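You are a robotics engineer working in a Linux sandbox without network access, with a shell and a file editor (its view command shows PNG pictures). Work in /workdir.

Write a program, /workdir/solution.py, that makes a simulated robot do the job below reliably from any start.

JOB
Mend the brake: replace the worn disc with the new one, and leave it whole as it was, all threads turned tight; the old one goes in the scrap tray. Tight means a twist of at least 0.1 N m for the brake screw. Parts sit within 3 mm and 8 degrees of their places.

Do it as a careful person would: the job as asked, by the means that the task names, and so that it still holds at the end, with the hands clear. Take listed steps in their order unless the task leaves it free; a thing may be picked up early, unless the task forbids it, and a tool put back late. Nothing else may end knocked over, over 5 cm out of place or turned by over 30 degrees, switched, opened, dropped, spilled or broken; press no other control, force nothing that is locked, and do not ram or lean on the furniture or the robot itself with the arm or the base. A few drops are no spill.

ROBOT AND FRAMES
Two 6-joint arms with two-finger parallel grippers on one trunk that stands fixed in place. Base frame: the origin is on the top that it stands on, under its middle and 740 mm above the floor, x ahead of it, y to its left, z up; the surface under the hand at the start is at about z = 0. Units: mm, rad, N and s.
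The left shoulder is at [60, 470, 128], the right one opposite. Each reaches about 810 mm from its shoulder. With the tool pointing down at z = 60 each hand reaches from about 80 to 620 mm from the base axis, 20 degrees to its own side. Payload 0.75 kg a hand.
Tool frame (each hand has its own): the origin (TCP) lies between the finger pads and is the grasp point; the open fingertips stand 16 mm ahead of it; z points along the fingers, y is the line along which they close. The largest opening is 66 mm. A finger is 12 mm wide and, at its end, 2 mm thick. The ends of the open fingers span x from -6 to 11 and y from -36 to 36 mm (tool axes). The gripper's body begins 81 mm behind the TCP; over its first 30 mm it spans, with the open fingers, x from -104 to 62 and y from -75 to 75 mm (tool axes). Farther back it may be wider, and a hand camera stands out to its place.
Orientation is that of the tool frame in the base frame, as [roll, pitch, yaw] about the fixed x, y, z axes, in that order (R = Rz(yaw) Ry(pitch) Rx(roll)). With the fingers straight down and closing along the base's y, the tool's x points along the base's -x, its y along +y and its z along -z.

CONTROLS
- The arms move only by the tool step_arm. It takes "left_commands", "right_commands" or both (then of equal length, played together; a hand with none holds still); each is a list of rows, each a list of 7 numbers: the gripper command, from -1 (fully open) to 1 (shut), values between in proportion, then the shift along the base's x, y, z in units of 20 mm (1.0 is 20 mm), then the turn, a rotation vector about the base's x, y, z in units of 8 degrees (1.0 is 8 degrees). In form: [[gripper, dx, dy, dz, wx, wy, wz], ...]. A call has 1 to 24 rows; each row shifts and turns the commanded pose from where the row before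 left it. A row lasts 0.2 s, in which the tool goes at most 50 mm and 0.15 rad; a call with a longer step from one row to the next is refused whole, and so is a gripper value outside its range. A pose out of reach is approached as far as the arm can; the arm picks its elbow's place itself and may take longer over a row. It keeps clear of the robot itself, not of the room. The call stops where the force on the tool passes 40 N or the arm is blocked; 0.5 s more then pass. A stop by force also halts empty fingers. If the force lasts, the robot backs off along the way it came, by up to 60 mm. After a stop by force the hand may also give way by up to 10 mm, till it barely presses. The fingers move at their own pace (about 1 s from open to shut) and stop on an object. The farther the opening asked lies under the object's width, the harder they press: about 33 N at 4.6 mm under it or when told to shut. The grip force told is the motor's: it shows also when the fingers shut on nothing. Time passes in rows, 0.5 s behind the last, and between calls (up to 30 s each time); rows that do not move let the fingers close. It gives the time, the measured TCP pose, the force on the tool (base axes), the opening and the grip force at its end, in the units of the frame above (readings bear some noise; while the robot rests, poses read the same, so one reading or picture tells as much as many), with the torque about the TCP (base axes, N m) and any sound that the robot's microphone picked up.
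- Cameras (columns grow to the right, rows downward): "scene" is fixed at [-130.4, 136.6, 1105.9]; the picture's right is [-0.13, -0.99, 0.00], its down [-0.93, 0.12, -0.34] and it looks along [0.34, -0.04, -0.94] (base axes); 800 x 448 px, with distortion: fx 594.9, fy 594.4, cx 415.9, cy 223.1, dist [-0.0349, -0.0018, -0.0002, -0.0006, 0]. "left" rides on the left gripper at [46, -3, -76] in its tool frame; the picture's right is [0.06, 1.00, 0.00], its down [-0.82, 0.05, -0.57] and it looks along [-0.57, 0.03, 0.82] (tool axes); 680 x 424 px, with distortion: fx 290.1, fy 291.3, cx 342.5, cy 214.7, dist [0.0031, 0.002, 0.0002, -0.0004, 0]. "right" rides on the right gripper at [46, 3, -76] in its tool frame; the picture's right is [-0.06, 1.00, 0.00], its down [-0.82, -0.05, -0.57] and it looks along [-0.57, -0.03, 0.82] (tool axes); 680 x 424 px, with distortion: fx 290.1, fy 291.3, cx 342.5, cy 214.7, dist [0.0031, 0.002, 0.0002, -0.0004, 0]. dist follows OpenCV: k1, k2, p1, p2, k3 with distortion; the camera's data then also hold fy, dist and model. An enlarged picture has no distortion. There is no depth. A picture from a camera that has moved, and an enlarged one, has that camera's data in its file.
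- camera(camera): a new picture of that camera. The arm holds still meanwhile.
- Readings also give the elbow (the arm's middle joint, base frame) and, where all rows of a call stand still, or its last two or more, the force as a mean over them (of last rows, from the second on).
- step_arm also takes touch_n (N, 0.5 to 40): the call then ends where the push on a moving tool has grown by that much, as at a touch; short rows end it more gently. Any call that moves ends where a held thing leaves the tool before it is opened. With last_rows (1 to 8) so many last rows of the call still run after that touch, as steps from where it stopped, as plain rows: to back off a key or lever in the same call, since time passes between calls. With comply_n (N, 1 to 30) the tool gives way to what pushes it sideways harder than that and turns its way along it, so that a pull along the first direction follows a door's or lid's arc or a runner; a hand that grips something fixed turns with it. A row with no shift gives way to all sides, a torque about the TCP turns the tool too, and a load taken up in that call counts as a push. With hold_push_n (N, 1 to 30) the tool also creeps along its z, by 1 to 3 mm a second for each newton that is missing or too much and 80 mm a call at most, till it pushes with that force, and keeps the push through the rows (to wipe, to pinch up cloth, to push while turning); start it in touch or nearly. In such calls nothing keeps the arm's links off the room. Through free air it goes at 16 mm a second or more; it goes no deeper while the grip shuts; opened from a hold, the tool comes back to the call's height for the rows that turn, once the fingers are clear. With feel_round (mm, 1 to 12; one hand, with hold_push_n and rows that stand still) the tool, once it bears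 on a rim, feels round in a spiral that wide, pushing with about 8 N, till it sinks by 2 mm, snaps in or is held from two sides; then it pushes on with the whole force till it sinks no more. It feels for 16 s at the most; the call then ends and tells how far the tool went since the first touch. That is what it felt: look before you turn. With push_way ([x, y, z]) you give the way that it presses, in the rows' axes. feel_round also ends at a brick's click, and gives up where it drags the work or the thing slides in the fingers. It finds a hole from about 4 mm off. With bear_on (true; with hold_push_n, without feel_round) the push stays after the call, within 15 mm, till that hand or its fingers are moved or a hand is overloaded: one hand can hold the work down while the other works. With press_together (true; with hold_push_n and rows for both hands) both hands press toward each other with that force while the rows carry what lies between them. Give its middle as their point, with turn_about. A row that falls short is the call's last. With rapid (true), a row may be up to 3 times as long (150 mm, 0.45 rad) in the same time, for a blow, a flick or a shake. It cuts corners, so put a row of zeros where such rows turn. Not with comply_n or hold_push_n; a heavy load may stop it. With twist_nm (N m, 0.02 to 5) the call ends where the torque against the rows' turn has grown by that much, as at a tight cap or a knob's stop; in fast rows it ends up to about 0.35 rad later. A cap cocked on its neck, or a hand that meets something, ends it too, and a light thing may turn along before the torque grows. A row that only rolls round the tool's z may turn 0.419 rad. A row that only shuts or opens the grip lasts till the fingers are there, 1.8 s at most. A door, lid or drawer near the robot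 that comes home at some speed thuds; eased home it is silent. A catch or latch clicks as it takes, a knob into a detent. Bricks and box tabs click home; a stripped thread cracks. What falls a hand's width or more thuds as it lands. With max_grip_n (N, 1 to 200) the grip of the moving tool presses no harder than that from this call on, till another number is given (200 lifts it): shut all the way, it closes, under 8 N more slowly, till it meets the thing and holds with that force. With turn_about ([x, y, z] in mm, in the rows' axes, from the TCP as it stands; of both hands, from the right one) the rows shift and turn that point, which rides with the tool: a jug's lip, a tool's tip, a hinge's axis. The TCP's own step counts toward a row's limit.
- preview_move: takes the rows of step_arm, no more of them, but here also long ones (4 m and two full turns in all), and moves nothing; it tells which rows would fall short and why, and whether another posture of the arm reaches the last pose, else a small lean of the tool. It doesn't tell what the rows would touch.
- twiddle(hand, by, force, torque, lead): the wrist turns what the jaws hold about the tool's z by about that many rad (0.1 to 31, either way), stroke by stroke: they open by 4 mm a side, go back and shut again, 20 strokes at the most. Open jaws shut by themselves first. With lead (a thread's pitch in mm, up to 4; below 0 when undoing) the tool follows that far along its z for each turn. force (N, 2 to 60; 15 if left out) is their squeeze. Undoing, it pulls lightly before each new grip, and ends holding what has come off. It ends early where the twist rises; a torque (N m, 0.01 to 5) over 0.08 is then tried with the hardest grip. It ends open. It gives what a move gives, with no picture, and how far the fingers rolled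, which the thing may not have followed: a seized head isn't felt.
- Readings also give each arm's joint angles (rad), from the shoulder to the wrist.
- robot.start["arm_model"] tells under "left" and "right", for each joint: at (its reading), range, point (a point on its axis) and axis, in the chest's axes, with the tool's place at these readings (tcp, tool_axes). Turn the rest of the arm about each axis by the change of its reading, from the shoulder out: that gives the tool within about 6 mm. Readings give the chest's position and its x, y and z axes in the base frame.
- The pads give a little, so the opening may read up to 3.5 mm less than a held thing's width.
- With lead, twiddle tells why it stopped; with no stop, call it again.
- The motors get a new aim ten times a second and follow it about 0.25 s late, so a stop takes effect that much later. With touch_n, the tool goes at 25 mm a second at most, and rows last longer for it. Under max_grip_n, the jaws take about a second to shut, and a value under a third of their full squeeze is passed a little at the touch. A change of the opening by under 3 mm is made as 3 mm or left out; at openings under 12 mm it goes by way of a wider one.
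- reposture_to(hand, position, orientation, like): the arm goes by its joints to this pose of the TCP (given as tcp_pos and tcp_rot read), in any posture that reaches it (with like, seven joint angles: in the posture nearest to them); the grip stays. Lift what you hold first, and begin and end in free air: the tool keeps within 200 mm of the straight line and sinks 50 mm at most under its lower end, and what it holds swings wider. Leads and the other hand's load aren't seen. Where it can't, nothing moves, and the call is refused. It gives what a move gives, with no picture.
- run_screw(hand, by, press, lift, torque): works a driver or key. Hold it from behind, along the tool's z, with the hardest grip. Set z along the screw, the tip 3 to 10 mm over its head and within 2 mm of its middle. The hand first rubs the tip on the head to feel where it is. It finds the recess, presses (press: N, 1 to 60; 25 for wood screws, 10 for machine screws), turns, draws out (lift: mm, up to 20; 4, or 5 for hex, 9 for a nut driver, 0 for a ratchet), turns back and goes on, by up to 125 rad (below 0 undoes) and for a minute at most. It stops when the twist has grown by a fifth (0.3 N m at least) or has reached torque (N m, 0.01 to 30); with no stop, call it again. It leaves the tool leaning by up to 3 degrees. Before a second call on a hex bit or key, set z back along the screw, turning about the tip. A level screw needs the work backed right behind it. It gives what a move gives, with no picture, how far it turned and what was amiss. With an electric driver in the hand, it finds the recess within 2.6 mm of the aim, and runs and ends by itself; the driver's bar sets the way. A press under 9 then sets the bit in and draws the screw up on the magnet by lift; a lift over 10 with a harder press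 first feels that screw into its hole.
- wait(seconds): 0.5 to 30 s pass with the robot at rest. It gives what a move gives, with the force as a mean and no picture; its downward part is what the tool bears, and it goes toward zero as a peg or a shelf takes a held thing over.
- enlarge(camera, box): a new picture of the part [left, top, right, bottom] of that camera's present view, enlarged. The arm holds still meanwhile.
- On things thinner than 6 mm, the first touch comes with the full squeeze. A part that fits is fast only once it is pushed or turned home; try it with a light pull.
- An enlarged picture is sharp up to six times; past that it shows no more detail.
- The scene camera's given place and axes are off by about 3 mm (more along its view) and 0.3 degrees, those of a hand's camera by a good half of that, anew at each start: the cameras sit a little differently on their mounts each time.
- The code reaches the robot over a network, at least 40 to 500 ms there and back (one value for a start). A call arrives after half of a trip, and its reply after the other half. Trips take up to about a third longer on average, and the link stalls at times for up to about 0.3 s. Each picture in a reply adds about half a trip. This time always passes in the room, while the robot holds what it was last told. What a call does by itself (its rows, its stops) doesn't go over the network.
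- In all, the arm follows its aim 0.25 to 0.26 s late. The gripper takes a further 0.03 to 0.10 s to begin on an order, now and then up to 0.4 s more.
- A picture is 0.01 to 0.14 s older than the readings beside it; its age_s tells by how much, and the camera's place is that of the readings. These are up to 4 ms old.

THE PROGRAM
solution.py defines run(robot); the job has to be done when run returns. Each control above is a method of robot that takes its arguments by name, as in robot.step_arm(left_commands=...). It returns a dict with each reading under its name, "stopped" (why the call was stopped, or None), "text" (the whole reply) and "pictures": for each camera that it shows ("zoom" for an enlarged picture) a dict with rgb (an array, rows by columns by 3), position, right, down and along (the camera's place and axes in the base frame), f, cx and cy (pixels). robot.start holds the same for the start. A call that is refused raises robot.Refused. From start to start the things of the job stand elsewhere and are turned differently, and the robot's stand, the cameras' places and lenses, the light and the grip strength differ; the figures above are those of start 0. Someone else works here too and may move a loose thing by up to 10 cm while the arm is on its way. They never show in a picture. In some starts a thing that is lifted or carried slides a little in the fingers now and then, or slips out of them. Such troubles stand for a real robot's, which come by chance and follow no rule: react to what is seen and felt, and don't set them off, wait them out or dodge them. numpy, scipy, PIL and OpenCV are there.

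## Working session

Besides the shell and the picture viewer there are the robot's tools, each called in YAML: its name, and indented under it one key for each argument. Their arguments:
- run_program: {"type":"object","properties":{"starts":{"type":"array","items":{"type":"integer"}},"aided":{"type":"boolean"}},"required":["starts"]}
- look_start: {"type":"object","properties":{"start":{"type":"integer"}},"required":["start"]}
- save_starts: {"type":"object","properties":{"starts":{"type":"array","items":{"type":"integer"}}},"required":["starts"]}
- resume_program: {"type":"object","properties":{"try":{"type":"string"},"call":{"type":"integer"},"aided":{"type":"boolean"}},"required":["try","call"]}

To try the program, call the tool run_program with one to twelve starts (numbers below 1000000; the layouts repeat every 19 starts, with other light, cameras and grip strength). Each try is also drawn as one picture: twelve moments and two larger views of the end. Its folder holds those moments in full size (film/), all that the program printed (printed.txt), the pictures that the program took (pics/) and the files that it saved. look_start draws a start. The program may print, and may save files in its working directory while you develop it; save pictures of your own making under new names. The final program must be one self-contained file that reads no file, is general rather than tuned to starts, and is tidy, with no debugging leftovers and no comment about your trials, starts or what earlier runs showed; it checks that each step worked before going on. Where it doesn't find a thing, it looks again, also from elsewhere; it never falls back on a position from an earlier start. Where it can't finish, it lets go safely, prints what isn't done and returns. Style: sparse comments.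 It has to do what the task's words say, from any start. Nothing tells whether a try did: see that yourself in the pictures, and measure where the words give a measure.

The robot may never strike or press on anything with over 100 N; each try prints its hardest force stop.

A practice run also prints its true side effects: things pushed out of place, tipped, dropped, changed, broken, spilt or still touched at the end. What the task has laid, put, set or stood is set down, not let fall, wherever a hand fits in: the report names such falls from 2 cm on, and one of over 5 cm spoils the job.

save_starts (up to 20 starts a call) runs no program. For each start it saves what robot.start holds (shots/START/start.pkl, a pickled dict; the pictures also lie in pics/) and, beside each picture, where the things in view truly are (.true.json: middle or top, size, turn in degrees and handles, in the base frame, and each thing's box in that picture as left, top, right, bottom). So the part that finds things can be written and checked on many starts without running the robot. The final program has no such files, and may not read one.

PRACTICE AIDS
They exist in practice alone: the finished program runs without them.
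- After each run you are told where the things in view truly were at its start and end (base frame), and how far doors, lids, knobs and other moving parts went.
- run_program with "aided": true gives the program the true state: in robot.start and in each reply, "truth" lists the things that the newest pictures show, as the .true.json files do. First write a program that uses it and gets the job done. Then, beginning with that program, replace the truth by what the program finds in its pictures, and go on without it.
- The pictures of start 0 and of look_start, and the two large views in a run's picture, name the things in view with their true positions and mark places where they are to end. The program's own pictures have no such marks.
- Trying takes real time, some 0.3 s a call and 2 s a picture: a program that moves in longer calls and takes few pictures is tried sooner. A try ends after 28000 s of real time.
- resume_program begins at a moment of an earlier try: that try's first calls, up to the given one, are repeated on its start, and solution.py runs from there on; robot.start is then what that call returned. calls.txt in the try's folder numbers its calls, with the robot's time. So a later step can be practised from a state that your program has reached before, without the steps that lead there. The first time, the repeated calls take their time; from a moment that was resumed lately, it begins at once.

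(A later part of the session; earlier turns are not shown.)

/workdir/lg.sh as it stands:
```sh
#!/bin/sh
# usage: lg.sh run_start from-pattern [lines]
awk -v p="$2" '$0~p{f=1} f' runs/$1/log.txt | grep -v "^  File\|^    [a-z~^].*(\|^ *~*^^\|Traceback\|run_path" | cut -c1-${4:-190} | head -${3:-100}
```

```bash
cd /workdir; cat dev/v_core.py; cat dev/note.py dev/dbg.py dev/x27.py
```

```text
from contextlib import suppress
from itertools import islice

import cv2
import numpy as np
from scipy.spatial import ConvexHull
from scipy.spatial.transform import Rotation

# ---------------------------------------------------------------- geometry

UP = np.array([0.0, 0.0, 1.0])


def pose(p=(0, 0, 0), R=None):
    T = np.eye(4)
    T[:3, 3] = p
    if R is not None:
        T[:3, :3] = R
    return T


def rot(v):
    return Rotation.from_rotvec(v).as_matrix()


def rotvec(R):
    return Rotation.from_matrix(R[:3, :3]).as_rotvec()


def flat(x, y, z, yaw=0.0):
    return pose((x, y, z), rot((0, 0, yaw)))


def inv(T):
    return pose(-T[:3, :3].T @ T[:3, 3], T[:3, :3].T)


def apply(T, X):
    return np.asarray(X, float) @ T[:3, :3].T + T[:3, 3]


def unit(v):
    return v / (np.linalg.norm(v, axis=-1, keepdims=True) + 1e-12)


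def wrap(a, period=2 * np.pi):
    return (a + period / 2) % period - period / 2


def raised(T, by):
    return pose(by * UP) @ T


def backed(T, by):
    return T @ pose(-by * UP)


def rolled(T, by):
    return T @ flat(0, 0, 0, by)


def spun(T, point, by):
    """T turned about the vertical through a point of its own."""
    at = pose(apply(T, point))
    return at @ flat(0, 0, 0, by) @ inv(at) @ T


def facing(T, way):
    """T turned about its own z till its x points along way as nearly as it can."""
    x, y, _ = way @ T[:3, :3]
    return rolled(T, np.arctan2(y, x))


def heading(T):
    return np.arctan2(T[1, 0], T[0, 0])


def lean(T):
    return np.degrees(np.arccos(min(1.0, abs(T[2, 2]))))


# ---------------------------------------------------------------- shapes


def circle(r, z, x=0.0, y=0.0, n=48):
    a = np.arange(n) * 2 * np.pi / n
    return np.c_[x + r * np.cos(a), y + r * np.sin(a), np.full(n, z)]


def oblong(a, b, z):
    return np.array([[a, b, z], [-a, b, z], [-a, -b, z], [a, -b, z]], float)


class Solid:
    """A convex piece: it gives an outline and hides what lies behind it."""

    def __init__(self, name, points, weight=1.0):
        hull = ConvexHull(np.vstack(points))
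        self.name, self.weight = name, weight
        self.points = hull.points[hull.vertices]
        self.planes = np.unique(hull.equations.round(5), axis=0)

    def outline(self, eye_T):
        P = apply(eye_T, self.points)
        if P[:, 2].min() < 3:
            return None
        flat_points = (P[:, :2] / P[:, 2:] * 1000).astype(np.float32)
        order = cv2.convexHull(flat_points, returnPoints=False).ravel()
        return self.points[np.r_[order, order[0]]]

    def hides(self, eye, X, grow):
        a = self.planes[:, :3] @ eye + self.planes[:, 3] - grow
        b = (X - eye) @ self.planes[:, :3].T
        t = -a / np.where(np.abs(b) < 1e-9, 1e-9, b)
        enter = np.where(b < 0, t, 0).max(1)
        leave = np.where(b >= 0, t, 9).min(1)
        return (enter < leave) & (enter < 1 - (2 * max(grow, 0) + 0.3) / np.linalg.norm(X - eye, axis=1))


class Rim:
    """An edge drawn on a body, closed unless told otherwise."""

    def __init__(self, name, points, weight=1.0, closed=True):
        self.name, self.weight = name, weight
        self.points = np.vstack([points, points[:1]]) if closed else np.array(points, float)

    def outline(self, eye_T):
        return self.points if apply(eye_T, self.points)[:, 2].min() > 3 else None


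def drum(name, r, z0, z1, x=0.0, bevel=0.0, weight=1.0, n=48):
    return Solid(name, [circle(r - c, z, x, n=n) for c, z in
                        ((0, z0), (0, z1 - bevel), (bevel, z1))], weight)


def slab(name, a, b, z0, z1, bevel=0.0, weight=1.0):
    return Solid(name, [oblong(a - c, b - c, z) for c, z in
                        ((bevel, z0), (0, z0 + bevel), (0, z1 - bevel), (bevel, z1))], weight)


def rounded(a, b, r, z):
    return np.vstack([circle(r, z, *corner[:2], n=16)[(4 * k + np.arange(5)) % 16]
                      for k, corner in enumerate(oblong(a - r, b - r, z))])


def lozenge(z, less=0.0):
    return np.vstack([circle(25 - less, z, n=64), circle(10 - less, z, 34), circle(10 - less, z, -34)])


# ---------------------------------------------------------------- pictures


class View:
    """A picture with its lens; T is the camera's pose."""

    def __init__(self, pic):
        self.rgb = np.ascontiguousarray(pic["rgb"][..., :3]).astype(np.uint8)
        self.h, self.w = self.rgb.shape[:2]
        self.f = np.array([pic["f"], pic.get("fy", pic["f"])], float)
        self.c = np.array([pic["cx"], pic["cy"]], float)
        self.dist = np.array(pic.get("dist", np.zeros(5)), float)
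        axes = np.c_[pic["right"], pic["down"], pic["along"]]
        self.T = pose(pic["position"], Rotation.from_matrix(axes).as_matrix())
        self.tone = cv2.GaussianBlur(np.sqrt(self.rgb.astype(np.float32) * 255 + 800), (0, 0), 0.7)
        self.blind = np.zeros((self.h, self.w), np.uint8)

    def project(self, P):
        P = np.atleast_2d(P)
        x, y = (P[:, :2] / np.maximum(P[:, 2:], 1e-3)).T
        k1, k2, p1, p2, k3 = self.dist
        r = np.minimum(x * x + y * y, 3.0)
        s = 1 + r * (k1 + r * (k2 + r * k3))
        return np.c_[x * s + 2 * p1 * x * y + p2 * (r + 2 * x * x),
                     y * s + p1 * (r + 2 * y * y) + 2 * p2 * x * y] * self.f + self.c

    def rays(self, uv):
        uv = np.atleast_2d(uv).astype(float)
        P = np.c_[(uv - self.c) / self.f, np.ones(len(uv))]
        for _ in range(5):
            P[:, :2] += (uv - self.project(P)) / self.f
        return P

    def pixels(self, X):
        return self.project(apply(inv(self.T), X))

    def on_level(self, uv, z):
        d = self.rays(uv) @ self.T[:3, :3].T
        return self.T[:3, 3] + d * ((z - self.T[2, 3]) / np.minimum(d[:, 2], -1e-3))[:, None]

    def inside(self, uv, margin=0):
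        ok = np.all((uv >= margin) & (uv <= np.array([self.w, self.h]) - 1 - margin), axis=1)
        at = uv[ok].round().astype(int)
        ok[ok] = self.blind[at[:, 1], at[:, 0]] == 0
        return ok

    def sample(self, image, uv):
        maps = uv.astype(np.float32).reshape(len(uv), -1, 2)
        out = cv2.remap(image, maps, None, cv2.INTER_LINEAR, borderMode=cv2.BORDER_REPLICATE)
        return out.reshape(uv.shape[:-1] + image.shape[2:])


def edge_points(view, T, body, others=(), gap=6.0):
    """Visible points on the edges of a body at pose T in the camera's frame."""
    X, D, owner = [], [], []
    for i, piece in enumerate(body):
        loop = piece.outline(T) if piece.weight else None
        if loop is None:
            continue
        P = apply(T, loop)
        step = np.linalg.norm(np.diff(P[:, :2] / P[:, 2:], axis=0), axis=1) * view.f[0]
        run = np.r_[0, np.cumsum(step)]
        n = int(np.clip(run[-1] / gap, 12, 260))
        at = (np.arange(n) + 0.5) * run[-1] / n
        k = np.searchsorted(run, at) - 1
        d = loop[k + 1] - loop[k]
        X.append(loop[k] + d * ((at - run[k]) / step[k])[:, None])
        D.append(unit(d))
        owner.append(np.full(n, i))
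    if not X:
        return np.zeros((0, 3)), np.zeros((0, 2)), np.zeros((0, 2)), np.zeros(0, int)
    X, D, owner = np.vstack(X), np.vstack(D), np.concatenate(owner)
    uv = view.project(apply(T, X))
    keep = view.inside(uv, 4)
    for To, pieces, grow in [(T, body, -0.15)] + [(To, b, 0.6) for To, b in others]:
        eye, Xo = inv(To)[:3, 3], apply(inv(To) @ T, X)
        for i, piece in enumerate(pieces):
            if isinstance(piece, Solid) and keep.any():
                test = keep & ((owner != i) | (pieces is not body))
                keep[test] = ~piece.hides(eye, Xo[test], grow)
    X, D, owner, uv = X[keep], D[keep], owner[keep], uv[keep]
    t = unit(view.project(apply(T, X + 0.05 * D)) - uv)
    return X, uv, np.c_[t[:, 1], -t[:, 0]], owner


def edge_peaks(view, uv, normal, reach, keep=5):
    """The clearest edges within reach along each normal: their offsets and how clear they are."""
    s = np.arange(-2 * reach - 2, 2 * reach + 3) * 0.5
    along = np.c_[-normal[:, 1], normal[:, 0]]
    line = uv[:, None] + s[None, :, None] * normal[:, None]
    tone = sum(view.sample(view.tone, line + k * along[:, None]) for k in (-1.5, 0, 1.5)) / 3
    change = tone[:, 2:] - tone[:, :-2]
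    grey = change.mean(2, keepdims=True)
    g = np.sqrt((grey ** 2).sum(2) + 3 * ((change - grey) ** 2).sum(2))
    a, b, c = g[:, :-2], g[:, 1:-1], g[:, 2:]
    offset = s[2:-2] + 0.25 * (a - c) / np.minimum(a - 2 * b + c, -1e-6)
    clear = ((b >= a) & (b > c) & (b > 1.8)) * b / (b + 6)
    order = np.argsort(-clear, axis=1)[:, :keep]
    return np.take_along_axis(offset, order, 1), np.take_along_axis(clear, order, 1)


def consensus(J, offset, clear, width, hold, back, reach, draws):
    """The small motion that lays the most points on edges. Random picks of edges give the starts."""
    rng, rows = np.random.default_rng(0), np.arange(len(J))
    places = np.arange(-4 * reach - 8, 4 * reach + 9) / 4
    closeness = clear[:, None] / (1 + ((places[:, None] - offset[:, None]) / width[:, None, None]) ** 2) ** 2
    merit, nearest = closeness.max(2), np.take_along_axis(offset, closeness.argmax(2), 1)

    def solve(J, w, r):
        weighted = np.swapaxes(J * w[..., None], -1, -2)
        return np.linalg.solve(weighted @ J + np.diag(hold), weighted @ r[..., None] + (hold * back)[:, None])[..., 0]

    def best(D, keep):
        at = np.clip((D @ J.T - places[0]) * 4 + 0.5, 0, len(places) - 1).astype(int)
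        order = np.argsort(0.5 * ((D - back) ** 2 @ hold) - merit[rows, at].sum(1))[:keep]
        return D[order], at[order]

    point, peak = np.unravel_index(rng.choice(clear.size, (draws, 8), p=(clear / clear.sum()).ravel()), clear.shape)
    D = np.vstack([np.zeros(6), solve(J[point], 1 / width[point] ** 2, offset[point, peak])])
    for keep in (80, 40, 20, 10, 5, 2):
        D, at = best(D, keep)
        D = solve(J, merit[rows, at] / width ** 2, nearest[rows, at])
    D, at = best(D, 1)
    matched = (np.abs(J @ D[0] - nearest[rows, at[0]]) < width) & (merit[rows, at[0]] > 0)
    return D[0], matched


def fit_pose(views, body, T0, spread, others=(), reaches=(8, 4, 2), pivot=(0, 0, 0)):
    """Refine a body's pose on its edges; others are (pose, body) pairs that may hide it.

    spread: how far (mm, degrees; the body's axes) the pose may lie from T0.
    Gives the pose, the share of edge points that match, and their count.
    """
    T, pivot = T0.copy(), np.array(pivot, float)
    hold = 1 / np.r_[spread[:3], np.radians(spread[3:])] ** 2
    for reach in reaches:
        rows = []
        for view in views:
            into = inv(view.T)
            Tc = into @ T
            X, uv, normal, _ = edge_points(view, Tc, body, [(into @ To, b) for To, b in others])
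            if len(X):
                P = apply(Tc, X)
                nf = normal * view.f / P[:, 2:]
                g = np.c_[nf, -(nf * P[:, :2]).sum(1) / P[:, 2]] @ Tc[:3, :3]
                rows.append((np.c_[g, np.cross(X - pivot, g)], *edge_peaks(view, uv, normal, reach),
                             np.maximum(1.0, 0.3 * view.f[0] / P[:, 2])))
        if not any(row[2].any() for row in rows):
            return T, 0.0, 0
        E = inv(T) @ T0
        d, matched = consensus(*map(np.concatenate, zip(*rows)), hold, np.r_[apply(E, pivot) - pivot, rotvec(E)], reach, 150 * (reach - 2))
        R = rot(d[3:])
        T = T @ pose(d[:3] + pivot - R @ pivot, R)
    return T, matched.mean(), int(matched.sum())


def edge_maps(view, shrink, border):
    """For eight directions, how clearly an edge runs across each place."""
    tone = cv2.resize(view.tone, None, fx=1 / shrink, fy=1 / shrink, interpolation=cv2.INTER_AREA)
    blind = cv2.resize(view.blind, tone.shape[1::-1], interpolation=cv2.INTER_NEAREST) > 0
    gx, gy = cv2.Sobel(tone, cv2.CV_32F, 1, 0) / 8, cv2.Sobel(tone, cv2.CV_32F, 0, 1) / 8
    xx, xy, yy = (gx * gx).sum(2), (gx * gy).sum(2), (gy * gy).sum(2)
    maps = []
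    for a in np.arange(8) * np.pi / 8:
        power = xx * np.cos(a) ** 2 + xy * np.sin(2 * a) + yy * np.sin(a) ** 2
        clear = (power / (xx + yy + 1e-3)) ** 3 * power / (power + 40)
        clear[blind] = 0.15
        maps.append(np.pad(cv2.GaussianBlur(clear.astype(np.float32), (0, 0), 0.7), border, constant_values=0.15))
    return maps


def search_pose(view, body, guesses, others, reach, pivot, keep=4):
    """The likeliest poses of a body within reach (mm) of one of the guesses."""
    into = inv(view.T)
    centre = apply(into @ guesses[0], pivot)
    scale = view.f[0] / max(centre[2], 20)
    shrink = max(1.0, scale / 1.1)
    n = int(min(80, reach * scale / shrink + 2))
    maps, found = edge_maps(view, shrink, n + 1), []
    rest = [(into @ To, b) for To, b in others]
    for guess in guesses:
        for depth in np.arange(-(reach // 14), reach // 14 + 1) * 9:
            T = pose(unit(centre) * depth) @ into @ guess
            _, uv, normal, owner = edge_points(view, T, body, rest, 2.5 * shrink)
            weights = np.array([piece.weight for piece in body])[owner]
            bins = (np.arctan2(normal[:, 1], normal[:, 0]) * 8 / np.pi).round().astype(int) % 8
            score = np.zeros((2 * n + 1, 2 * n + 1), np.float32)
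            for (u, v), k, w in zip(((uv + 0.5) / shrink).astype(int) + 1, bins, weights):
                score += w * maps[k][v:v + 2 * n + 1, u:u + 2 * n + 1]
            for _ in range(2):
                _, best, _, at = cv2.minMaxLoc(score)
                shift = np.r_[(np.array(at) - n) * shrink / view.f * apply(T, pivot)[2], 0]
                found.append((best / (weights.sum() + 10), view.T @ pose(shift) @ T))
                cv2.circle(score, at, 4, 0, -1)
    return [T for _, T in sorted(found, key=lambda f: -f[0])[:keep]]


def locate(view, body, guesses, spread, others=(), reach=0, pivot=(0, 0, 0)):
    """Search for a body near the guesses and fit it."""
    px = view.f[0] / max(apply(inv(view.T) @ guesses[0], pivot)[2], 20)
    steps = [int(np.clip(4 * px, 7, 24)), int(np.clip(2 * px, 4, 10)), 4, 2]
    starts = guesses[:1] + search_pose(view, body, guesses, others, reach, pivot) if reach else guesses
    return best_fit(fit_pose([view], body, T, spread, others, steps, pivot) for T in starts)


def best_fit(fits):
    return max(fits, key=lambda fit: fit[1] * fit[2] ** 0.4)


def silhouette(view, T, body):
    T, mask = inv(view.T) @ T, np.zeros((view.h, view.w), np.uint8)
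    for piece in body:
        loop = piece.outline(T) if isinstance(piece, Solid) else None
        if loop is not None:
            uv = np.clip(view.project(apply(T, loop)), -4000, 4000)
            cv2.fillConvexPoly(mask, (uv * 16).round().astype(np.int32), 1, shift=4)
    return mask


def colour_mask(view, kind):
    r, g, b = cv2.GaussianBlur(view.rgb, (0, 0), 0.7).astype(np.float32).transpose(2, 0, 1) + 4
    mask = {"green": lambda: (g > 1.35 * r) & (g > 1.12 * b) & (g > 20),
            "red": lambda: (r > 2.1 * g) & (r > 2.1 * b) & (r > 35),
            "blue": lambda: (b > 1.3 * g) & (b > 1.7 * r) & (b > 35),
            "orange": lambda: (r > 1.31 * g) & (r < 2.1 * g) & (g > 1.12 * b) & (r > 35),
            "dark": lambda: np.maximum(r, b) < 0.55 * np.median(g)}[kind]()
    return (mask & (view.blind == 0)).astype(np.uint8)


def patches(view, kind, z, least, most):
    """Middles and long axes of the patches of a colour whose area at height z lies between two sizes."""
    mask = cv2.morphologyEx(colour_mask(view, kind), cv2.MORPH_CLOSE, np.ones((3, 3)))
    count, labels, stats, _ = cv2.connectedComponentsWithStats(mask)
    for k in range(1, count):
        if stats[k, 4] < 6:
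            continue
        rows, columns = np.nonzero(labels == k)
        X = view.on_level(np.c_[columns, rows], z)
        depth = apply(inv(view.T), X)[:, 2]
        area = depth ** 3 / view.f.prod() / (view.T[2, 3] - z)
        if least < area.sum() < most:
            spread = np.cov(X[:, :2].T, aweights=area)
            yield flat(*np.average(X[:, :2], 0, area), 0, 0.5 * np.arctan2(2 * spread[0, 1], spread[0, 0] - spread[1, 1]))


class Camera:
    def __init__(self, robot, side):
        self.robot, self.side = robot, side
        self.lens = View(robot.start["pictures"][side])

    @property
    def eye(self):
        return self.lens.T

    def picture(self, around=None, margin=1.15):
        """A new picture, enlarged on some points if they are given."""
        if around is None:
            view = View(self.robot.camera(camera=self.side)["pictures"][self.side])
        else:
            size = np.array([self.lens.w, self.lens.h])
            uv = np.clip(self.lens.project(apply(inv(self.eye), around)), 0, size)
            box = size * np.clip((np.ptp(uv, axis=0) / size).max() * margin, 1 / 6, 1.0)
            corner = np.clip((uv.max(0) + uv.min(0) - box) / 2, 0, size - box)
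            reply = self.robot.enlarge(camera=self.side, box=[int(x) for x in np.r_[corner, corner + box]])
            view = View(reply["pictures"]["zoom"])
        view.T = self.eye
        return view


import pickle, json  # DEV
np.set_printoptions(precision=2, suppress=True, linewidth=170)  # DEV
VERBOSE = [0]; LOG = []; MOVES = open("moves.txt", "w")
def note(arm, *a):
    if not a:
        LOG.append(dict(side=arm.side, t=arm.reply["clock"], aim=arm.solve(arm.aim, arm.q), q=arm.q, F=arm.force, M=np.array(arm.reply[arm.side+"_torque"]), J=arm.forward(arm.q, True)[1], tw=arm.twist, text=arm.reply["text"], w=arm.width, tip=arm.tip))
        d = LOG[-1]; print(d["side"][0], "%.1f" % d["t"], "c-q", (d["aim"] - d["q"]) * 1000, "q", np.round(d["q"] * 1000, 1), "bias", arm.bias * 1000, "F", d["F"], "tip", d["tip"], "w", d["w"], file=MOVES, flush=True)
        extra = [l for l in arm.reply["text"].split("\n") if not l.startswith(("left_", "right_", "clock", "chest", "left joints allow", "right joints allow", "stops so far"))]
        if extra or arm.stopped:
            print("   !!", arm.reply["clock"], arm.stopped, [l for l in extra if arm.stopped is None or arm.stopped not in l])
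    elif VERBOSE[0] or a[0] in ("unsettled", "lower"):
        log("      ", *a)
def show(arm, tag=""):
    print(tag, "t", arm.reply["clock"], "tip", arm.tip, "lean %.1f" % lean(arm.true), "F", arm.force, "tw %.2f" % arm.twist, "w", arm.width, arm.reply[arm.side + "_grasp_force"])
def truth(o, name):
    return [t for t in o["truth"] if t["name"] == name and "centre" in t]


import traceback
STOP = [False]; FIRST = [0]
LOGF = open("log.txt", "w")
def log(*a): print(*a, file=LOGF, flush=True)
def true_screw(S):
    s = [t for t in truth(TRUTH[0], "brake screw") if np.linalg.norm(t["centre"][:2] - S[:2]) < 25] if "truth" in TRUTH[0] else []
    return (s[0]["centre"], s[0]["yaw"], s[0].get("tilt")) if s else None
TRUTH = [None]
class Spy:
    def __init__(self, robot): self.r = robot; self.start = robot.start; TRUTH[0] = robot.start; self.Refused = robot.Refused
    @property
    def _n(self): return self.r._n
    def __getattr__(self, k):
        f = getattr(self.r, k)
        def g(*a, **kw):
            o = f(*a, **kw)
            if o.get("truth"): TRUTH[0] = o
            return o
        return g

SKIP = ("robot", "reply", "lens", "load", "guesses", "body")
def things_of(job): return {k: v for k, v in job.__dict__.items() if isinstance(v, Thing)}
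def save(name, job):
    state = {k: v for k, v in job.__dict__.items() if k not in ("robot", "arms", "scene", "steps") and not isinstance(v, Thing)}
    state["layers"] = [p.name for p in job.layers]; state["screws"] = [dict(s.__dict__) for s in job.screws]
    if state["rack"]: state["rack"] = (job.arms.index(state["rack"][0]),) + state["rack"][1:]
    arms = [({k: v for k, v in a.__dict__.items() if k not in SKIP}, [k for k, v in things_of(job).items() if v is a.load]) for a in job.arms]
    start = {k: v for k, v in job.robot.start.items()}
    pickle.dump((state, arms, {k: (v.T, getattr(v, "seated", None)) for k, v in things_of(job).items()}, start), open(name + ".pkl", "wb"))
    print("saved", name, "at", job.robot._n - 1 + BASE[0], "t", max(a.reply["clock"] for a in job.arms))
    log("saved", name, "at", job.robot._n - 1 + BASE[0], "t", max(a.reply["clock"] for a in job.arms))
BASE = [0]
def load(robot, path, call=0):
    state, arms, things, start = pickle.load(open("/workdir/runs/" + path + ".pkl", "rb")); BASE[0] = call
    now = robot.start; robot = Spy(robot); robot.start = start
    job = Job(robot)
    job.layers[:] = [getattr(job, n) for n in state.pop("layers", ["cover"])]
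    for s, d in zip(job.screws, state.pop("screws", [])): s.__dict__.update(d)
    job.__dict__.update(state)
    if job.rack: job.rack = (job.arms[job.rack[0]],) + job.rack[1:]
    for k, T in things.items():
        getattr(job, k).T = T[0] if isinstance(T, tuple) else T
        getattr(job, k).seated = T[1]
    job.seat(job.worn, job.worn.seated)
    for a, (d, held) in zip(job.arms, arms):
        d.pop('bias', 0); a.__dict__.update(d); a.reply = now; a.load = getattr(job, held[0]) if held else None
        if a.side + "_tcp_pos" in now: a.take(now)
    return job


def run(robot):
    job = load(robot, "053_start9/scrapped2", 316)
    job.seat(job.worn, False); job.seat(job.cover, False)
    for arm in job.arms:
        arm.reposture(arm.q + DROOP)
    FIRST[0] = 5; STOP[0] = True
    print(job.work())
```

```bash
cd /workdir; for s in 38 39 41 42 43 45 46 48 52 54 55 56; do echo "== $s"; grep -a "saved\|TROUBLE" runs/065_start$s/log.txt | cut -c1-120 | tr '\n' '|' | sed 's/saved //g; s/ at [0-9]* t / /g'; echo; done; ./lg.sh 065_start43 "saved step4" 90 200
```

```text
== 38
step1 29.8|step2 417.1|step3 546.6|step4 629.9|step5 672.5|step6 732.3|TROUBLE putting the cover back the cover does not go on 822.4|TROUBLE putting the cover back the motor has moved 843.6|TROUBLE putting the cover back the cover does not reach its seat 898.9|TROUBLE putting the cover back the cover is not where it was 1027.0|
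== 39
step1 79.9|TROUBLE undoing the screws the motor has moved 231.8|TROUBLE undoing the screws the motor has moved 270.0|TROUBLE undoing the screws the motor has moved 314.6|TROUBLE undoing the screws the motor has moved 352.8|
== 41
step1 29.4|step2 325.5|step3 388.5|TROUBLE taking the cover off stopped in row 1 (left hand): the force on the tool passed its limit at 46 N (the readings |step4 469.6|step5 511.1|step6 584.8|step7 665.9|TROUBLE tightening the screws the driver was missed 685.6|step8 1016.7|step9 1071.4|
== 42
step1 35.0|TROUBLE undoing the screws the driver is not where it should be 50.5|step2 474.1|TROUBLE laying the driver down stopped in row 1 (left hand): the force on the tool passed its limit at 45 N (the reading|step3 650.7|step4 728.4|step5 789.2|step6 859.6|TROUBLE putting the cover back the housing does not come off 1011.4|TROUBLE putting the cover back the housing does not go on 1162.3|TROUBLE putting the cover back the housing is not where it was 1333.2|TROUBLE putting the cover back the housing is not where it was 1490.7|
== 43
step1 31.3|step2 381.7|TROUBLE laying the driver down the new disc slipped out of the hand 427.9|step3 500.4|step4 566.0|TROUBLE putting the worn disc in the scrap tray stopped in row 5 (right hand): the force on the tool passed its limit at|TROUBLE putting the worn disc in the scrap tray stopped in row 5 (right hand): the force on the tool passed its limit at|TROUBLE putting the worn disc in the scrap tray stopped in row 5 (right hand): the force on the tool passed its limit at|TROUBLE putting the worn disc in the scrap tray stopped in row 5 (right hand): the force on the tool passed its limit at|
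== 45
step1 31.2|step2 386.0|step3 439.4|step4 499.3|TROUBLE putting the worn disc in the scrap tray stopped in row 5 (right hand): the force on the tool passed its limit at|TROUBLE putting the worn disc in the scrap tray stopped in row 4 (right hand): the force on the tool passed its limit at|TROUBLE putting the worn disc in the scrap tray stopped in row 4 (right hand): the force on the tool passed its limit at|TROUBLE putting the worn disc in the scrap tray the worn disc slipped out of the hand 673.9|
== 46
step1 31.1|step2 377.1|TROUBLE laying the driver down stopped in row 1 (left hand): the force on the tool passed its limit at 49 N (the reading|step3 503.2|step4 564.4|TROUBLE putting the worn disc in the scrap tray stopped in row 5 (right hand): the force on the tool passed its limit at|step5 647.4|step6 714.9|step7 777.4|step8 1096.0|step9 1153.0|
== 48
step1 30.4|TROUBLE undoing the screws the driver slipped out of the hand 49.6|step2 611.1|step3 668.5|TROUBLE taking the cover off the cover does not come off 702.5|TROUBLE undoing the screws the driver was missed 728.6|TROUBLE undoing the screws the driver was missed 756.2|TROUBLE undoing the screws the driver is out of reach 765.0|
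== 52
step1 32.7|step2 390.7|step3 453.6|step4 526.3|step5 575.8|step6 655.1|TROUBLE putting the cover back the housing does not go on 942.7|TROUBLE putting the cover back the housing can't be put aside 980.1|TROUBLE putting the cover back the housing can't be put aside 1011.5|TROUBLE putting the cover back the housing can't be put aside 1041.6|
== 54
step1 32.9|step2 372.4|TROUBLE laying the driver down the new disc is out of reach 402.4|TROUBLE laying the driver down the new disc is out of reach 433.6|TROUBLE laying the driver down the new disc is out of reach 465.0|TROUBLE laying the driver down the new disc is out of reach 496.2|
== 55
step1 28.0|step2 309.4|step3 425.6|step4 482.6|step5 519.0|step6 583.0|step7 631.5|step8 882.4|step9 938.3|
== 56
step1 32.5|step2 411.2|step3 546.0|TROUBLE taking the cover off the cover does not come off 577.7|TROUBLE undoing the screws the motor has moved 716.1|step2 794.3|step3 852.7|TROUBLE taking the cover off the cover does not come off 887.1|TROUBLE undoing the screws the bit does not stay on a screw 1014.8|TROUBLE undoing the screws the motor has moved 1028.5|TROUBLE undoing the screws the bit does not stay on a screw 1163.2|
saved step4 at 331 t 566.0
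plan worn disc 0.33 right lean 16 cam [-0.03  0.96  0.28] [  49.85 -293.64    8.  ]
  fit motor 0.83 507 [165.79 -40.34  90.28] [0.34 2.74 0.28] [ 0.58  0.89 -0.07]
  fit motor 0.83 610 [165.36 -43.21  90.05] [-0.09 -0.13  0.05] [0.01 0.   0.03]
take worn disc [ 0.2  -0.62  0.64] [ 0.63 -0.66 -0.21] [-0.2 -2.4  3.3] 584.8
   gripped 44.5 [ 0.34 -0.57  0.69] [ 0.7  -0.88 -0.26] [-0.51 -1.92  2.99]
   lifted [ 0.6   1.91 -8.57] [ 0.53 -0.12 -0.06] [ 0.5 -0.3 -4.6]
  fit worn disc 0.99 243 [164.41 -43.56 118.41] [-0.31  0.39  0.34] [ 0.36 -0.45 -0.12]
  fit worn disc 1.00 126 [  48.33 -290.99  118.69] [ 0.17 -0.07 -0.38] [-0.17  0.33  0.18]
  fit tray 0.99 231 [  52.47 -294.82   27.23] [ 2.65 -0.99  2.23] [-1.74  0.72 -0.23]
       lower [  2.33   0.79 -33.59] [-0.2 -0.8  0.4]
       lower [  3.29   4.36 -29.26] [-0.4 -1.   1.1]
       lower [  4.82   7.32 -25.35] [-1.8 -0.5  0.9]
       lower [  4.88   7.78 -24.64] [ 0.1 -5.7 18.5]
       lower [  5.09   7.51 -24.63] [-0.2 -7.3 24.8]
       lower [  5.48   7.36 -24.92] [ 2.6 -8.8 29.3]
TROUBLE putting the worn disc in the scrap tray stopped in row 5 (right hand): the force on the tool passed its limit at 41 N (the readings are from after the stop); the commanded pose is now the meas
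       lower [  1.45   4.15 -32.61] [-0.3 -1.  -0.1]
       lower [  2.32   7.62 -27.9 ] [ 0.  -0.4  1. ]
       lower [  2.49   9.5  -24.42] [-0.4 -4.  11.9]
       lower [  2.58   9.37 -24.61] [ 1.2 -9.5 28.1]
       lower [  2.91   8.78 -24.61] [ 0.  -8.2 29.6]
       lower [  3.15   8.37 -25.  ] [ -0.6 -10.9  35.3]
  fit motor 0.73 345 [165.67 -42.96  89.95] [30.22  0.12 -0.05] [1.15 0.23 0.08]
  fit tray 0.88 420 [  47.36 -290.75   28.9 ] [3.97 5.25 3.9 ] [  0.61  -0.33 158.71]
plan worn disc 0.50 right lean 15 cam [-0.03  0.96  0.27] [  48.72 -291.96    8.  ]
  fit worn disc 0.98 123 [  48.93 -292.19  118.99] [ 0.06 -0.02  0.08] [-0.47  0.84  0.1 ]
  fit tray 1.00 236 [  51.19 -293.14   26.85] [ 2.51 -1.04  1.85] [-1.48  0.8  -0.2 ]
       lower [  0.01   3.66 -32.  ] [-1.2 -0.2  1.3]
       lower [  0.45   6.62 -27.3 ] [-0.8 -2.3  0.5]
       lower [  1.08   8.7  -24.51] [ 0.  -3.5 11.3]
       lower [  1.08   8.48 -24.6 ] [ 0.  -9.2 26.5]
       lower [  0.9    8.26 -24.69] [  0.5 -10.1  30.5]
       lower [  1.38   7.71 -25.27] [-0.8 -9.8 33.8]
TROUBLE putting the worn disc in the scrap tray stopped in row 5 (right hand): the force on the tool passed its limit at 43 N (the readings are from after the stop); the commanded pose is now the meas
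       lower [  1.02   5.31 -30.87] [-0.6 -2.5  0.4]
       lower [  2.16   9.41 -25.  ] [-2.  -4.3 -0.7]
       lower [  2.26   8.95 -24.79] [ 1.  -9.3 22.8]
  fit motor 0.73 343 [166.   -43.1   89.19] [30.55 -0.02 -0.81] [1.19 0.19 0.08]
  fit tray 0.88 418 [  46.4  -288.7    29.44] [3.82 5.28 4.44] [  0.76  -0.3  159.25]
plan worn disc 0.00 right lean 16 cam [-0.03  0.96  0.28] [  47.94 -290.06    8.  ]
  fit worn disc 0.99 125 [  50.17 -288.08  119.89] [ 0.02 -0.   -0.05] [-0.26  0.47 -0.04]
  fit tray 1.00 228 [  50.58 -291.66   27.07] [ 2.68 -1.44  2.07] [-1.58  0.85 -0.25]
       lower [ -0.22   3.8  -32.23] [-0.5 -2.   0.2]
       lower [  1.41   7.2  -27.13] [-1.4 -1.7  0. ]
       lower [  1.93   8.76 -24.64] [-0.4 -6.9 14.3]
       lower [  2.01   8.48 -24.74] [  1.5 -11.9  32.7]
       lower [  1.86   8.17 -24.74] [  2.2 -10.4  33.2]
       lower [  2.1    7.51 -25.23] [  0.8 -10.7  34.6]
TROUBLE putting the worn disc in the scrap tray stopped in row 5 (right hand): the force on the tool passed its limit at 44 N (the readings are from after the stop); the commanded pose is now the meas
       lower [  0.48   3.3  -31.34] [-1.1 -1.8 -0.3]
       lower [  1.69   6.75 -26.44] [-1.1  0.   2.1]
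       lower [  1.85   7.56 -24.75] [ 0.2 -5.1 14.7]
       lower [  1.97   7.29 -24.74] [ 0.  -9.8 30.4]
       lower [  2.21   6.99 -24.93] [  1.2 -10.8  34.2]
       lower [  2.43   6.58 -25.32] [  0.  -11.2  34. ]
  fit motor 0.71 335 [165.27 -42.85  90.82] [29.82  0.24  0.82] [1.12 0.22 0.07]
  fit tray 0.89 420 [  44.94 -285.57   30.13] [3.61 5.31 5.13] [  0.86  -0.22 160.24]
plan worn disc 0.00 right lean 17 cam [-0.03  0.96  0.29] [  46.69 -287.14    8.  ]
  fit worn disc 1.00 126 [  46.88 -287.7   117.81] [ 0.04 -0.   -0.04] [-0.2   0.5   0.05]
  fit tray 0.99 234 [  48.79 -288.85   27.01] [ 2.12 -1.53  2.01] [-1.65  0.94 -0.17]
       lower [ -0.33   4.32 -32.57] [-0.3 -3.1  0.4]
       lower [  0.23   6.97 -27.99] [-0.2 -1.   1.2]
       lower [  1.77   8.85 -24.7 ] [-0.1 -1.1  6.9]
       lower [  1.74   8.66 -24.7 ] [ 1.5 -8.7 24.3]
       lower [  1.97   8.52 -24.99] [  1.5 -10.2  34.3]
       lower [  1.96   8.34 -25.39] [  1.3 -11.   34.7]
TROUBLE putting the worn disc in the scrap tray stopped in row 5 (right hand): the force on the tool passed its limit at 44 N (the readings are from after the stop); the commanded pose is now the meas
       lower [  0.4    4.3  -31.31] [ 0.5 -2.7  0.8]
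       lower [  2.14   8.34 -25.61] [ 0.9 -2.6  1.7]
       lower [  2.35   8.77 -24.61] [ 1.8 -8.8 23.3]
       lower [  2.53   8.43 -24.71] [  2.4 -10.9  32.2]
       lower [  2.8    7.86 -25.01] [  3.2 -12.6  37.9]
```

```bash
cd /workdir; ./lg.sh 065_start52 "saved step6" 110 330 | grep -v "^  fit motor\|^  fit cover"
```

```text
saved step6 at 372 t 655.1
plan cover 1.56 right lean 32 cam [-0.35  0.77  0.54] [146.18  33.94  88.  ]
plan cover 1.56 right lean 32 cam [-0.35  0.77  0.54] [146.18  33.94  88.  ]
take cover [ 0.26 -0.88  0.46] [ 0.23 -0.25 -0.43] [-0.8 -1.3  2.1] 669.9
   gripped 49.3 [ 0.58 -0.79  0.56] [ 0.25 -0.3  -0.46] [-1.26 -0.87  1.59]
   lifted [ 1.85  3.33 -8.7 ] [ 0.4  -0.09 -0.21] [-0.8 -0.8 -9.3]
       unsettled [ 1.06 -0.24 -1.6 ] [-0.43 -0.78 -0.35]
hover [ -0.39  -0.13 -22.94] [-0.14 -0.47 -0.46] 687.1 [  2.99 -31.8   -5.74   8.44  -8.44   1.47]
       lower [-0.84 -0.3  -3.38] [-0.4 -3.   2.4]
       lower [-0.34 -0.2  -3.13] [-2.  -4.8  1.9]
       lower [-0.3   0.   -2.94] [-0.6 -5.1  3. ]
   sunk [ -0.     0.08 -19.43] [ 0.53 -0.69 -0.48] [-0.6 -5.1  3. ]
       unsettled [ 0.65  0.36 -0.34] [ 0.43 -0.74 -0.63]
hover [  0.6    0.23 -23.34] [ 0.11 -0.63 -0.63] 705.9 [  2.89 -31.28  -6.5    6.38  -3.23   2.56]
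       lower [-0.1  -0.28 -3.99] [0.5 0.8 0.1]
       lower [-0.1   1.2  -0.14] [-0.3 -2.9 -3. ]
       lower [-0.62  0.87  4.25] [ 0.3 -1.6 -1.6]
   sunk [ -0.38   0.79 -12.15] [ 1.29 -0.82 -0.4 ] [ 0.3 -1.6 -1.6]
hover [ -0.46  -0.18 -11.78] [-0.43 -0.25  0.09] 721.4 [  2.41 -28.76  -6.56   4.61  -4.35   1.78]
       lower [ 0.31 -0.49 -1.88] [-1.2 -4.5  0.5]
       lower [ 0.32 -0.51 -1.55] [-2.  -8.   5.2]
       lower [ 0.44 -0.7  -1.46] [-1.5 -6.7  8. ]
   rolled [ 0.79 -0.07 -2.43] [ 1.21 -2.25  2.26] [-1.2 -5.5  3.5]
   sunk [ 0.6   0.12 -2.16] [ 1.67 -2.16  1.42] [-1.2 -5.5  3.5]
       lower [ 0.53  0.21 -2.65] [ -3.4 -11.4   4.2]
       lower [ 0.48  0.16 -2.64] [ -2.  -10.6   6.5]
   seated [ 0.48  0.16 -1.64] [ 2.14 -2.45  1.25] [ -2.  -10.6   6.5]
   left [0.18 0.61 0.28] [ 0.42  0.24 -0.91] [('joint', [143.0, 27.0, 52.0], 100.0, 0), ('new d', [143.0, 27.0, 80.0], -81.0, 0), ('press', [143.0, 27.0, 88.0], 100.0, 0), ('green', [143.0, 27.0, 102.0], 99.0, 0), ('brake', [149.0, -7.0, 100.0], -35.0, 0), ('brake', [137.0, 60.0, 100.0], -133.0, 0)]
plan housing 1.18 left lean 24 cam [-0.29 -0.87  0.41] [146.18  33.94  96.  ]
plan housing 1.18 left lean 24 cam [-0.29 -0.87  0.41] [146.18  33.94  96.  ]
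take housing [ 0.37 -1.41  2.58] [-0.29  0.05  0.34] [1.  1.1 0.6] 764.6
   gripped 37.6 [-0.73 -1.22  2.48] [-0.29  0.05  0.23] [0.08 2.19 1.11]
   lifted [-0.39 -0.74 -3.07] [-0.48 -0.07 -0.08] [ 2.5 -7.7 -9.3]
  fit housing 0.53 101 [144.75  35.44 131.07] [-0.22 -2.15 -0.78] [1.2  1.12 2.12]
  fit housing 0.94 179 [144.35  33.43 130.12] [-0.63 -4.16 -1.73] [ 5.56 16.17 -0.69]
  fit housing 0.92 181 [197.29 -12.89 134.35] [ 0.    0.06 -0.06] [-0.03 -0.07 -0.06]
  fit housing 0.96 251 [145.31  34.07 120.27] [-0.01  0.01  0.11] [ 0.04 -0.04 -0.02]
  fit housing 0.95 247 [146.43  34.2  112.13] [ 0. -0.  0.] [ 0.01 -0.01 -0.02]
hover [ -0.18   0.4  -14.63] [ 0.52 -0.44  0.18] 783.4 [  5.13 -20.51  -6.54   0.73  -3.29   0.23]
       lower [-0.07  0.81 -1.08] [ 0.2  1.4 -0.8]
       lower [-0.07  0.73  3.08] [-0.2  0.   1.1]
  fit housing 0.98 255 [146.46  33.52 101.38] [ 0.16  0.33 -0.03] [-0.82 -1.73 -0.38]
   sunk [ 0.02 -0.   -5.53] [-2.28 -0.2   0.6 ] [-0.2  0.   1.1]
  fit housing 0.97 250 [146.17  33.79 101.53] [0.   0.01 0.  ] [-0.01  0.02 -0.01]
       unsettled [ 0.48  0.93 -1.84] [ 1.1   0.39 -0.2 ]
  fit housing 0.97 251 [145.88  33.96 105.5 ] [ 0.16  1.04 -0.34] [-1.48 -4.55 -1.65]
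hover [ 0.2  -0.1  -8.96] [ 0.38  0.69 -0.01] 801.2 [  2.68 -20.17 -10.02   2.66  -1.52  -2.99]
       lower [ 0.16  0.06 -2.69] [ 1.9 -1.4  0.7]
       lower [ 0.06 -0.25  0.49] [-0.5  4.2  2.4]
  fit housing 0.94 239 [145.77  33.84  96.61] [-0.33 -0.33 -0.4 ] [ 1.24  0.26 -1.22]
   sunk [ 0.59  0.28 -0.79] [ 0.15 -0.86  1.23] [-0.5  4.2  2.4]
       lower [ 0.49  0.28 -1.79] [0.5 1.5 6. ]
       lower [ 0.49  0.28 -1.79] [-1.1  4.6  4.8]
   seated [ 0.49  0.28 -0.79] [ 0.15 -0.86  1.23] [-1.1  4.6  4.8]
  fit housing 0.92 193 [145.53  33.77  96.79] [-0.66 -0.18  0.79] [-0.11 -0.27 -1.39]
  fit housing 0.91 191 [145.6   33.77  96.64] [-0.58 -0.17  0.64] [-0.04 -0.28 -1.34]
   left [-0.08  0.6   0.64] [-0.04 -0.28 -1.34] [('joint', [143.0, 27.0, 52.0], 100.0, 0), ('new d', [143.0, 27.0, 80.0], -80.0, 0), ('press', [143.0, 27.0, 88.0], 100.0, 0), ('green', [143.0, 26.0, 102.0], 99.0, 0), ('brake', [148.0, -7.0, 100.0], -38.0, 0), ('brake', [137.0, 60.0, 100.0], -135.0, 0)]
plan housing 1.18 left lean 24 cam [-0.29 -0.87  0.41] [146.18  33.94  96.  ]
plan housing 1.18 left lean 24 cam [-0.29 -0.87  0.41] [146.18  33.94  96.  ]
take housing [-0.94 -1.24  1.14] [-0.81  0.6   0.03] [-0.1  1.4  1.2] 828.5
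```

```bash
cd /workdir; grep -a "   left" runs/065_start*/log.txt runs/062_start*/log.txt | cut -c1-520
```

```text
runs/065_start38/log.txt:   left [-0.37  0.14 -0.76] [-0.56  0.37  0.05] [('joint', [146.0, -77.0, 52.0], -109.0, 0), ('new d', [146.0, -78.0, 80.0], -19.0, 0), ('press', [190.0, 84.0, 4.0], -34.0, 0), ('green', [191.0, 83.0, 18.0], -33.0, 0), ('brake', [162.0, 103.0, 12.0], -47.0, 0), ('brake', [220.0, 64.0, 12.0], 56.0, 0)]
runs/065_start41/log.txt:   left [-0.11  0.1  -0.9 ] [-0.3   0.08  0.08] [('joint', [163.0, 96.0, 52.0], 98.0, 0), ('new d', [163.0, 96.0, 80.0], -171.0, 0), ('press', [238.0, 219.0, 4.0], 173.0, 0), ('green', [238.0, 219.0, 18.0], 173.0, 0), ('brake', [271.0, 215.0, 12.0], 163.0, 0), ('brake', [204.0, 223.0, 12.0], -146.0, 0)]
runs/065_start41/log.txt:   left [ 0.1  -0.19  0.38] [0.19 0.42 0.75] [('joint', [163.0, 96.0, 52.0], 98.0, 0), ('new d', [163.0, 96.0, 80.0], -172.0, 0), ('press', [163.0, 96.0, 88.0], 98.0, 0), ('green', [163.0, 96.0, 102.0], 99.0, 0), ('brake', [168.0, 63.0, 100.0], 92.0, 0), ('brake', [158.0, 130.0, 100.0], 140.0, 0)]
runs/065_start42/log.txt:   left [-0.01  0.17 -0.48] [0.36 0.26 0.32] [('joint', [125.0, 18.0, 52.0], -95.0, 0), ('new d', [125.0, 18.0, 80.0], 176.0, 0), ('press', [225.0, 87.0, 4.0], -36.0, 0), ('green', [227.0, 85.0, 18.0], -38.0, 0), ('brake', [253.0, 65.0, 12.0], -71.0, 0)]
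runs/065_start42/log.txt:   left [-0.08 -0.15  0.65] [ 0.33 -0.17 -1.5 ] [('joint', [125.0, 18.0, 52.0], -95.0, 0), ('new d', [125.0, 18.0, 80.0], 176.0, 0), ('press', [125.0, 19.0, 88.0], -95.0, 0), ('green', [125.0, 18.0, 102.0], -96.0, 0), ('brake', [128.0, 52.0, 100.0], -107.0, 0), ('brake', [122.0, -16.0, 100.0], -124.0, 0)]
runs/065_start46/log.txt:   left [ 0.21 -0.07 -0.29] [-0.25 -0.3  -0.18] [('joint', [151.0, -54.0, 52.0], -131.0, 0), ('new d', [151.0, -54.0, 80.0], 139.0, 0), ('press', [126.0, 169.0, 13.0], -175.0, 0), ('green', [127.0, 168.0, 27.0], -176.0, 0), ('brake', [161.0, 171.0, 21.0], 112.0, 0), ('brake', [93.0, 166.0, 21.0], -66.0, 0)]
runs/065_start46/log.txt:   left [-0.13  0.41  1.12] [ 0.16 -0.18 -0.26] [('joint', [151.0, -54.0, 52.0], -131.0, 0), ('new d', [151.0, -54.0, 80.0], 139.0, 0), ('press', [152.0, -54.0, 88.0], -131.0, 0), ('green', [152.0, -54.0, 102.0], -131.0, 0), ('brake', [174.0, -28.0, 100.0], 156.0, 0), ('brake', [129.0, -80.0, 100.0], -20.0, 0)]
runs/065_start52/log.txt:   left [-0.18 -0.38 -0.64] [-1.11  0.   -0.13] [('joint', [143.0, 27.0, 52.0], 100.0, 0), ('new d', [143.0, 27.0, 80.0], -81.0, 0), ('press', [143.0, -164.0, 13.0], 101.0, 0), ('green', [144.0, -164.0, 27.0], 101.0, 0), ('brake', [150.0, -198.0, 21.0], -34.0, 0), ('brake', [138.0, -131.0, 21.0], -132.0, 0)]
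runs/065_start52/log.txt:   left [0.18 0.61 0.28] [ 0.42  0.24 -0.91] [('joint', [143.0, 27.0, 52.0], 100.0, 0), ('new d', [143.0, 27.0, 80.0], -81.0, 0), ('press', [143.0, 27.0, 88.0], 100.0, 0), ('green', [143.0, 27.0, 102.0], 99.0, 0), ('brake', [149.0, -7.0, 100.0], -35.0, 0), ('brake', [137.0, 60.0, 100.0], -133.0, 0)]
runs/065_start52/log.txt:   left [-0.08  0.6   0.64] [-0.04 -0.28 -1.34] [('joint', [143.0, 27.0, 52.0], 100.0, 0), ('new d', [143.0, 27.0, 80.0], -80.0, 0), ('press', [143.0, 27.0, 88.0], 100.0, 0), ('green', [143.0, 26.0, 102.0], 99.0, 0), ('brake', [148.0, -7.0, 100.0], -38.0, 0), ('brake', [137.0, 60.0, 100.0], -135.0, 0)]
runs/065_start55/log.txt:   left [-0.24  0.16 -0.79] [0.07 0.22 0.04] [('joint', [179.0, -75.0, 52.0], -59.0, 0), ('new d', [179.0, -75.0, 80.0], 32.0, 0), ('press', [110.0, -159.0, 4.0], -29.0, 0), ('green', [111.0, -159.0, 18.0], -29.0, 0), ('brake', [81.0, -141.0, 12.0], -80.0, 0)]
runs/065_start55/log.txt:   left [0.08 0.17 0.25] [-0.46 -0.3  -0.19] [('joint', [179.0, -75.0, 52.0], -59.0, 0), ('new d', [179.0, -75.0, 80.0], 32.0, 0), ('press', [179.0, -74.0, 88.0], -59.0, 0), ('green', [179.0, -74.0, 102.0], -59.0, 0), ('brake', [161.0, -46.0, 100.0], -110.0, 0), ('brake', [197.0, -104.0, 100.0], 65.0, 0)]
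runs/062_start12/log.txt:   left [-0.14 -0.15 -0.19] [-0.07 -0.25  0.22] [('joint', [189.0, 84.0, 52.0], 120.0, 0), ('new d', [189.0, 84.0, 80.0], 121.0, 0), ('press', [213.0, 379.0, 4.0], 164.0, 0), ('green', [213.0, 379.0, 18.0], 164.0, 0), ('brake', [246.0, 370.0, 12.0], 133.0, 0), ('brake', [180.0, 387.0, 12.0], -136.0, 0)]
runs/062_start12/log.txt:   left [0.   0.06 0.81] [-0.09  0.02 -0.16] [('joint', [189.0, 84.0, 52.0], 120.0, 0), ('new d', [189.0, 84.0, 80.0], 121.0, 0), ('press', [189.0, 84.0, 88.0], 120.0, 0), ('green', [189.0, 84.0, 102.0], 120.0, 0), ('brake', [206.0, 55.0, 100.0], 87.0, 0), ('brake', [172.0, 113.0, 100.0], -180.0, 0)]
```

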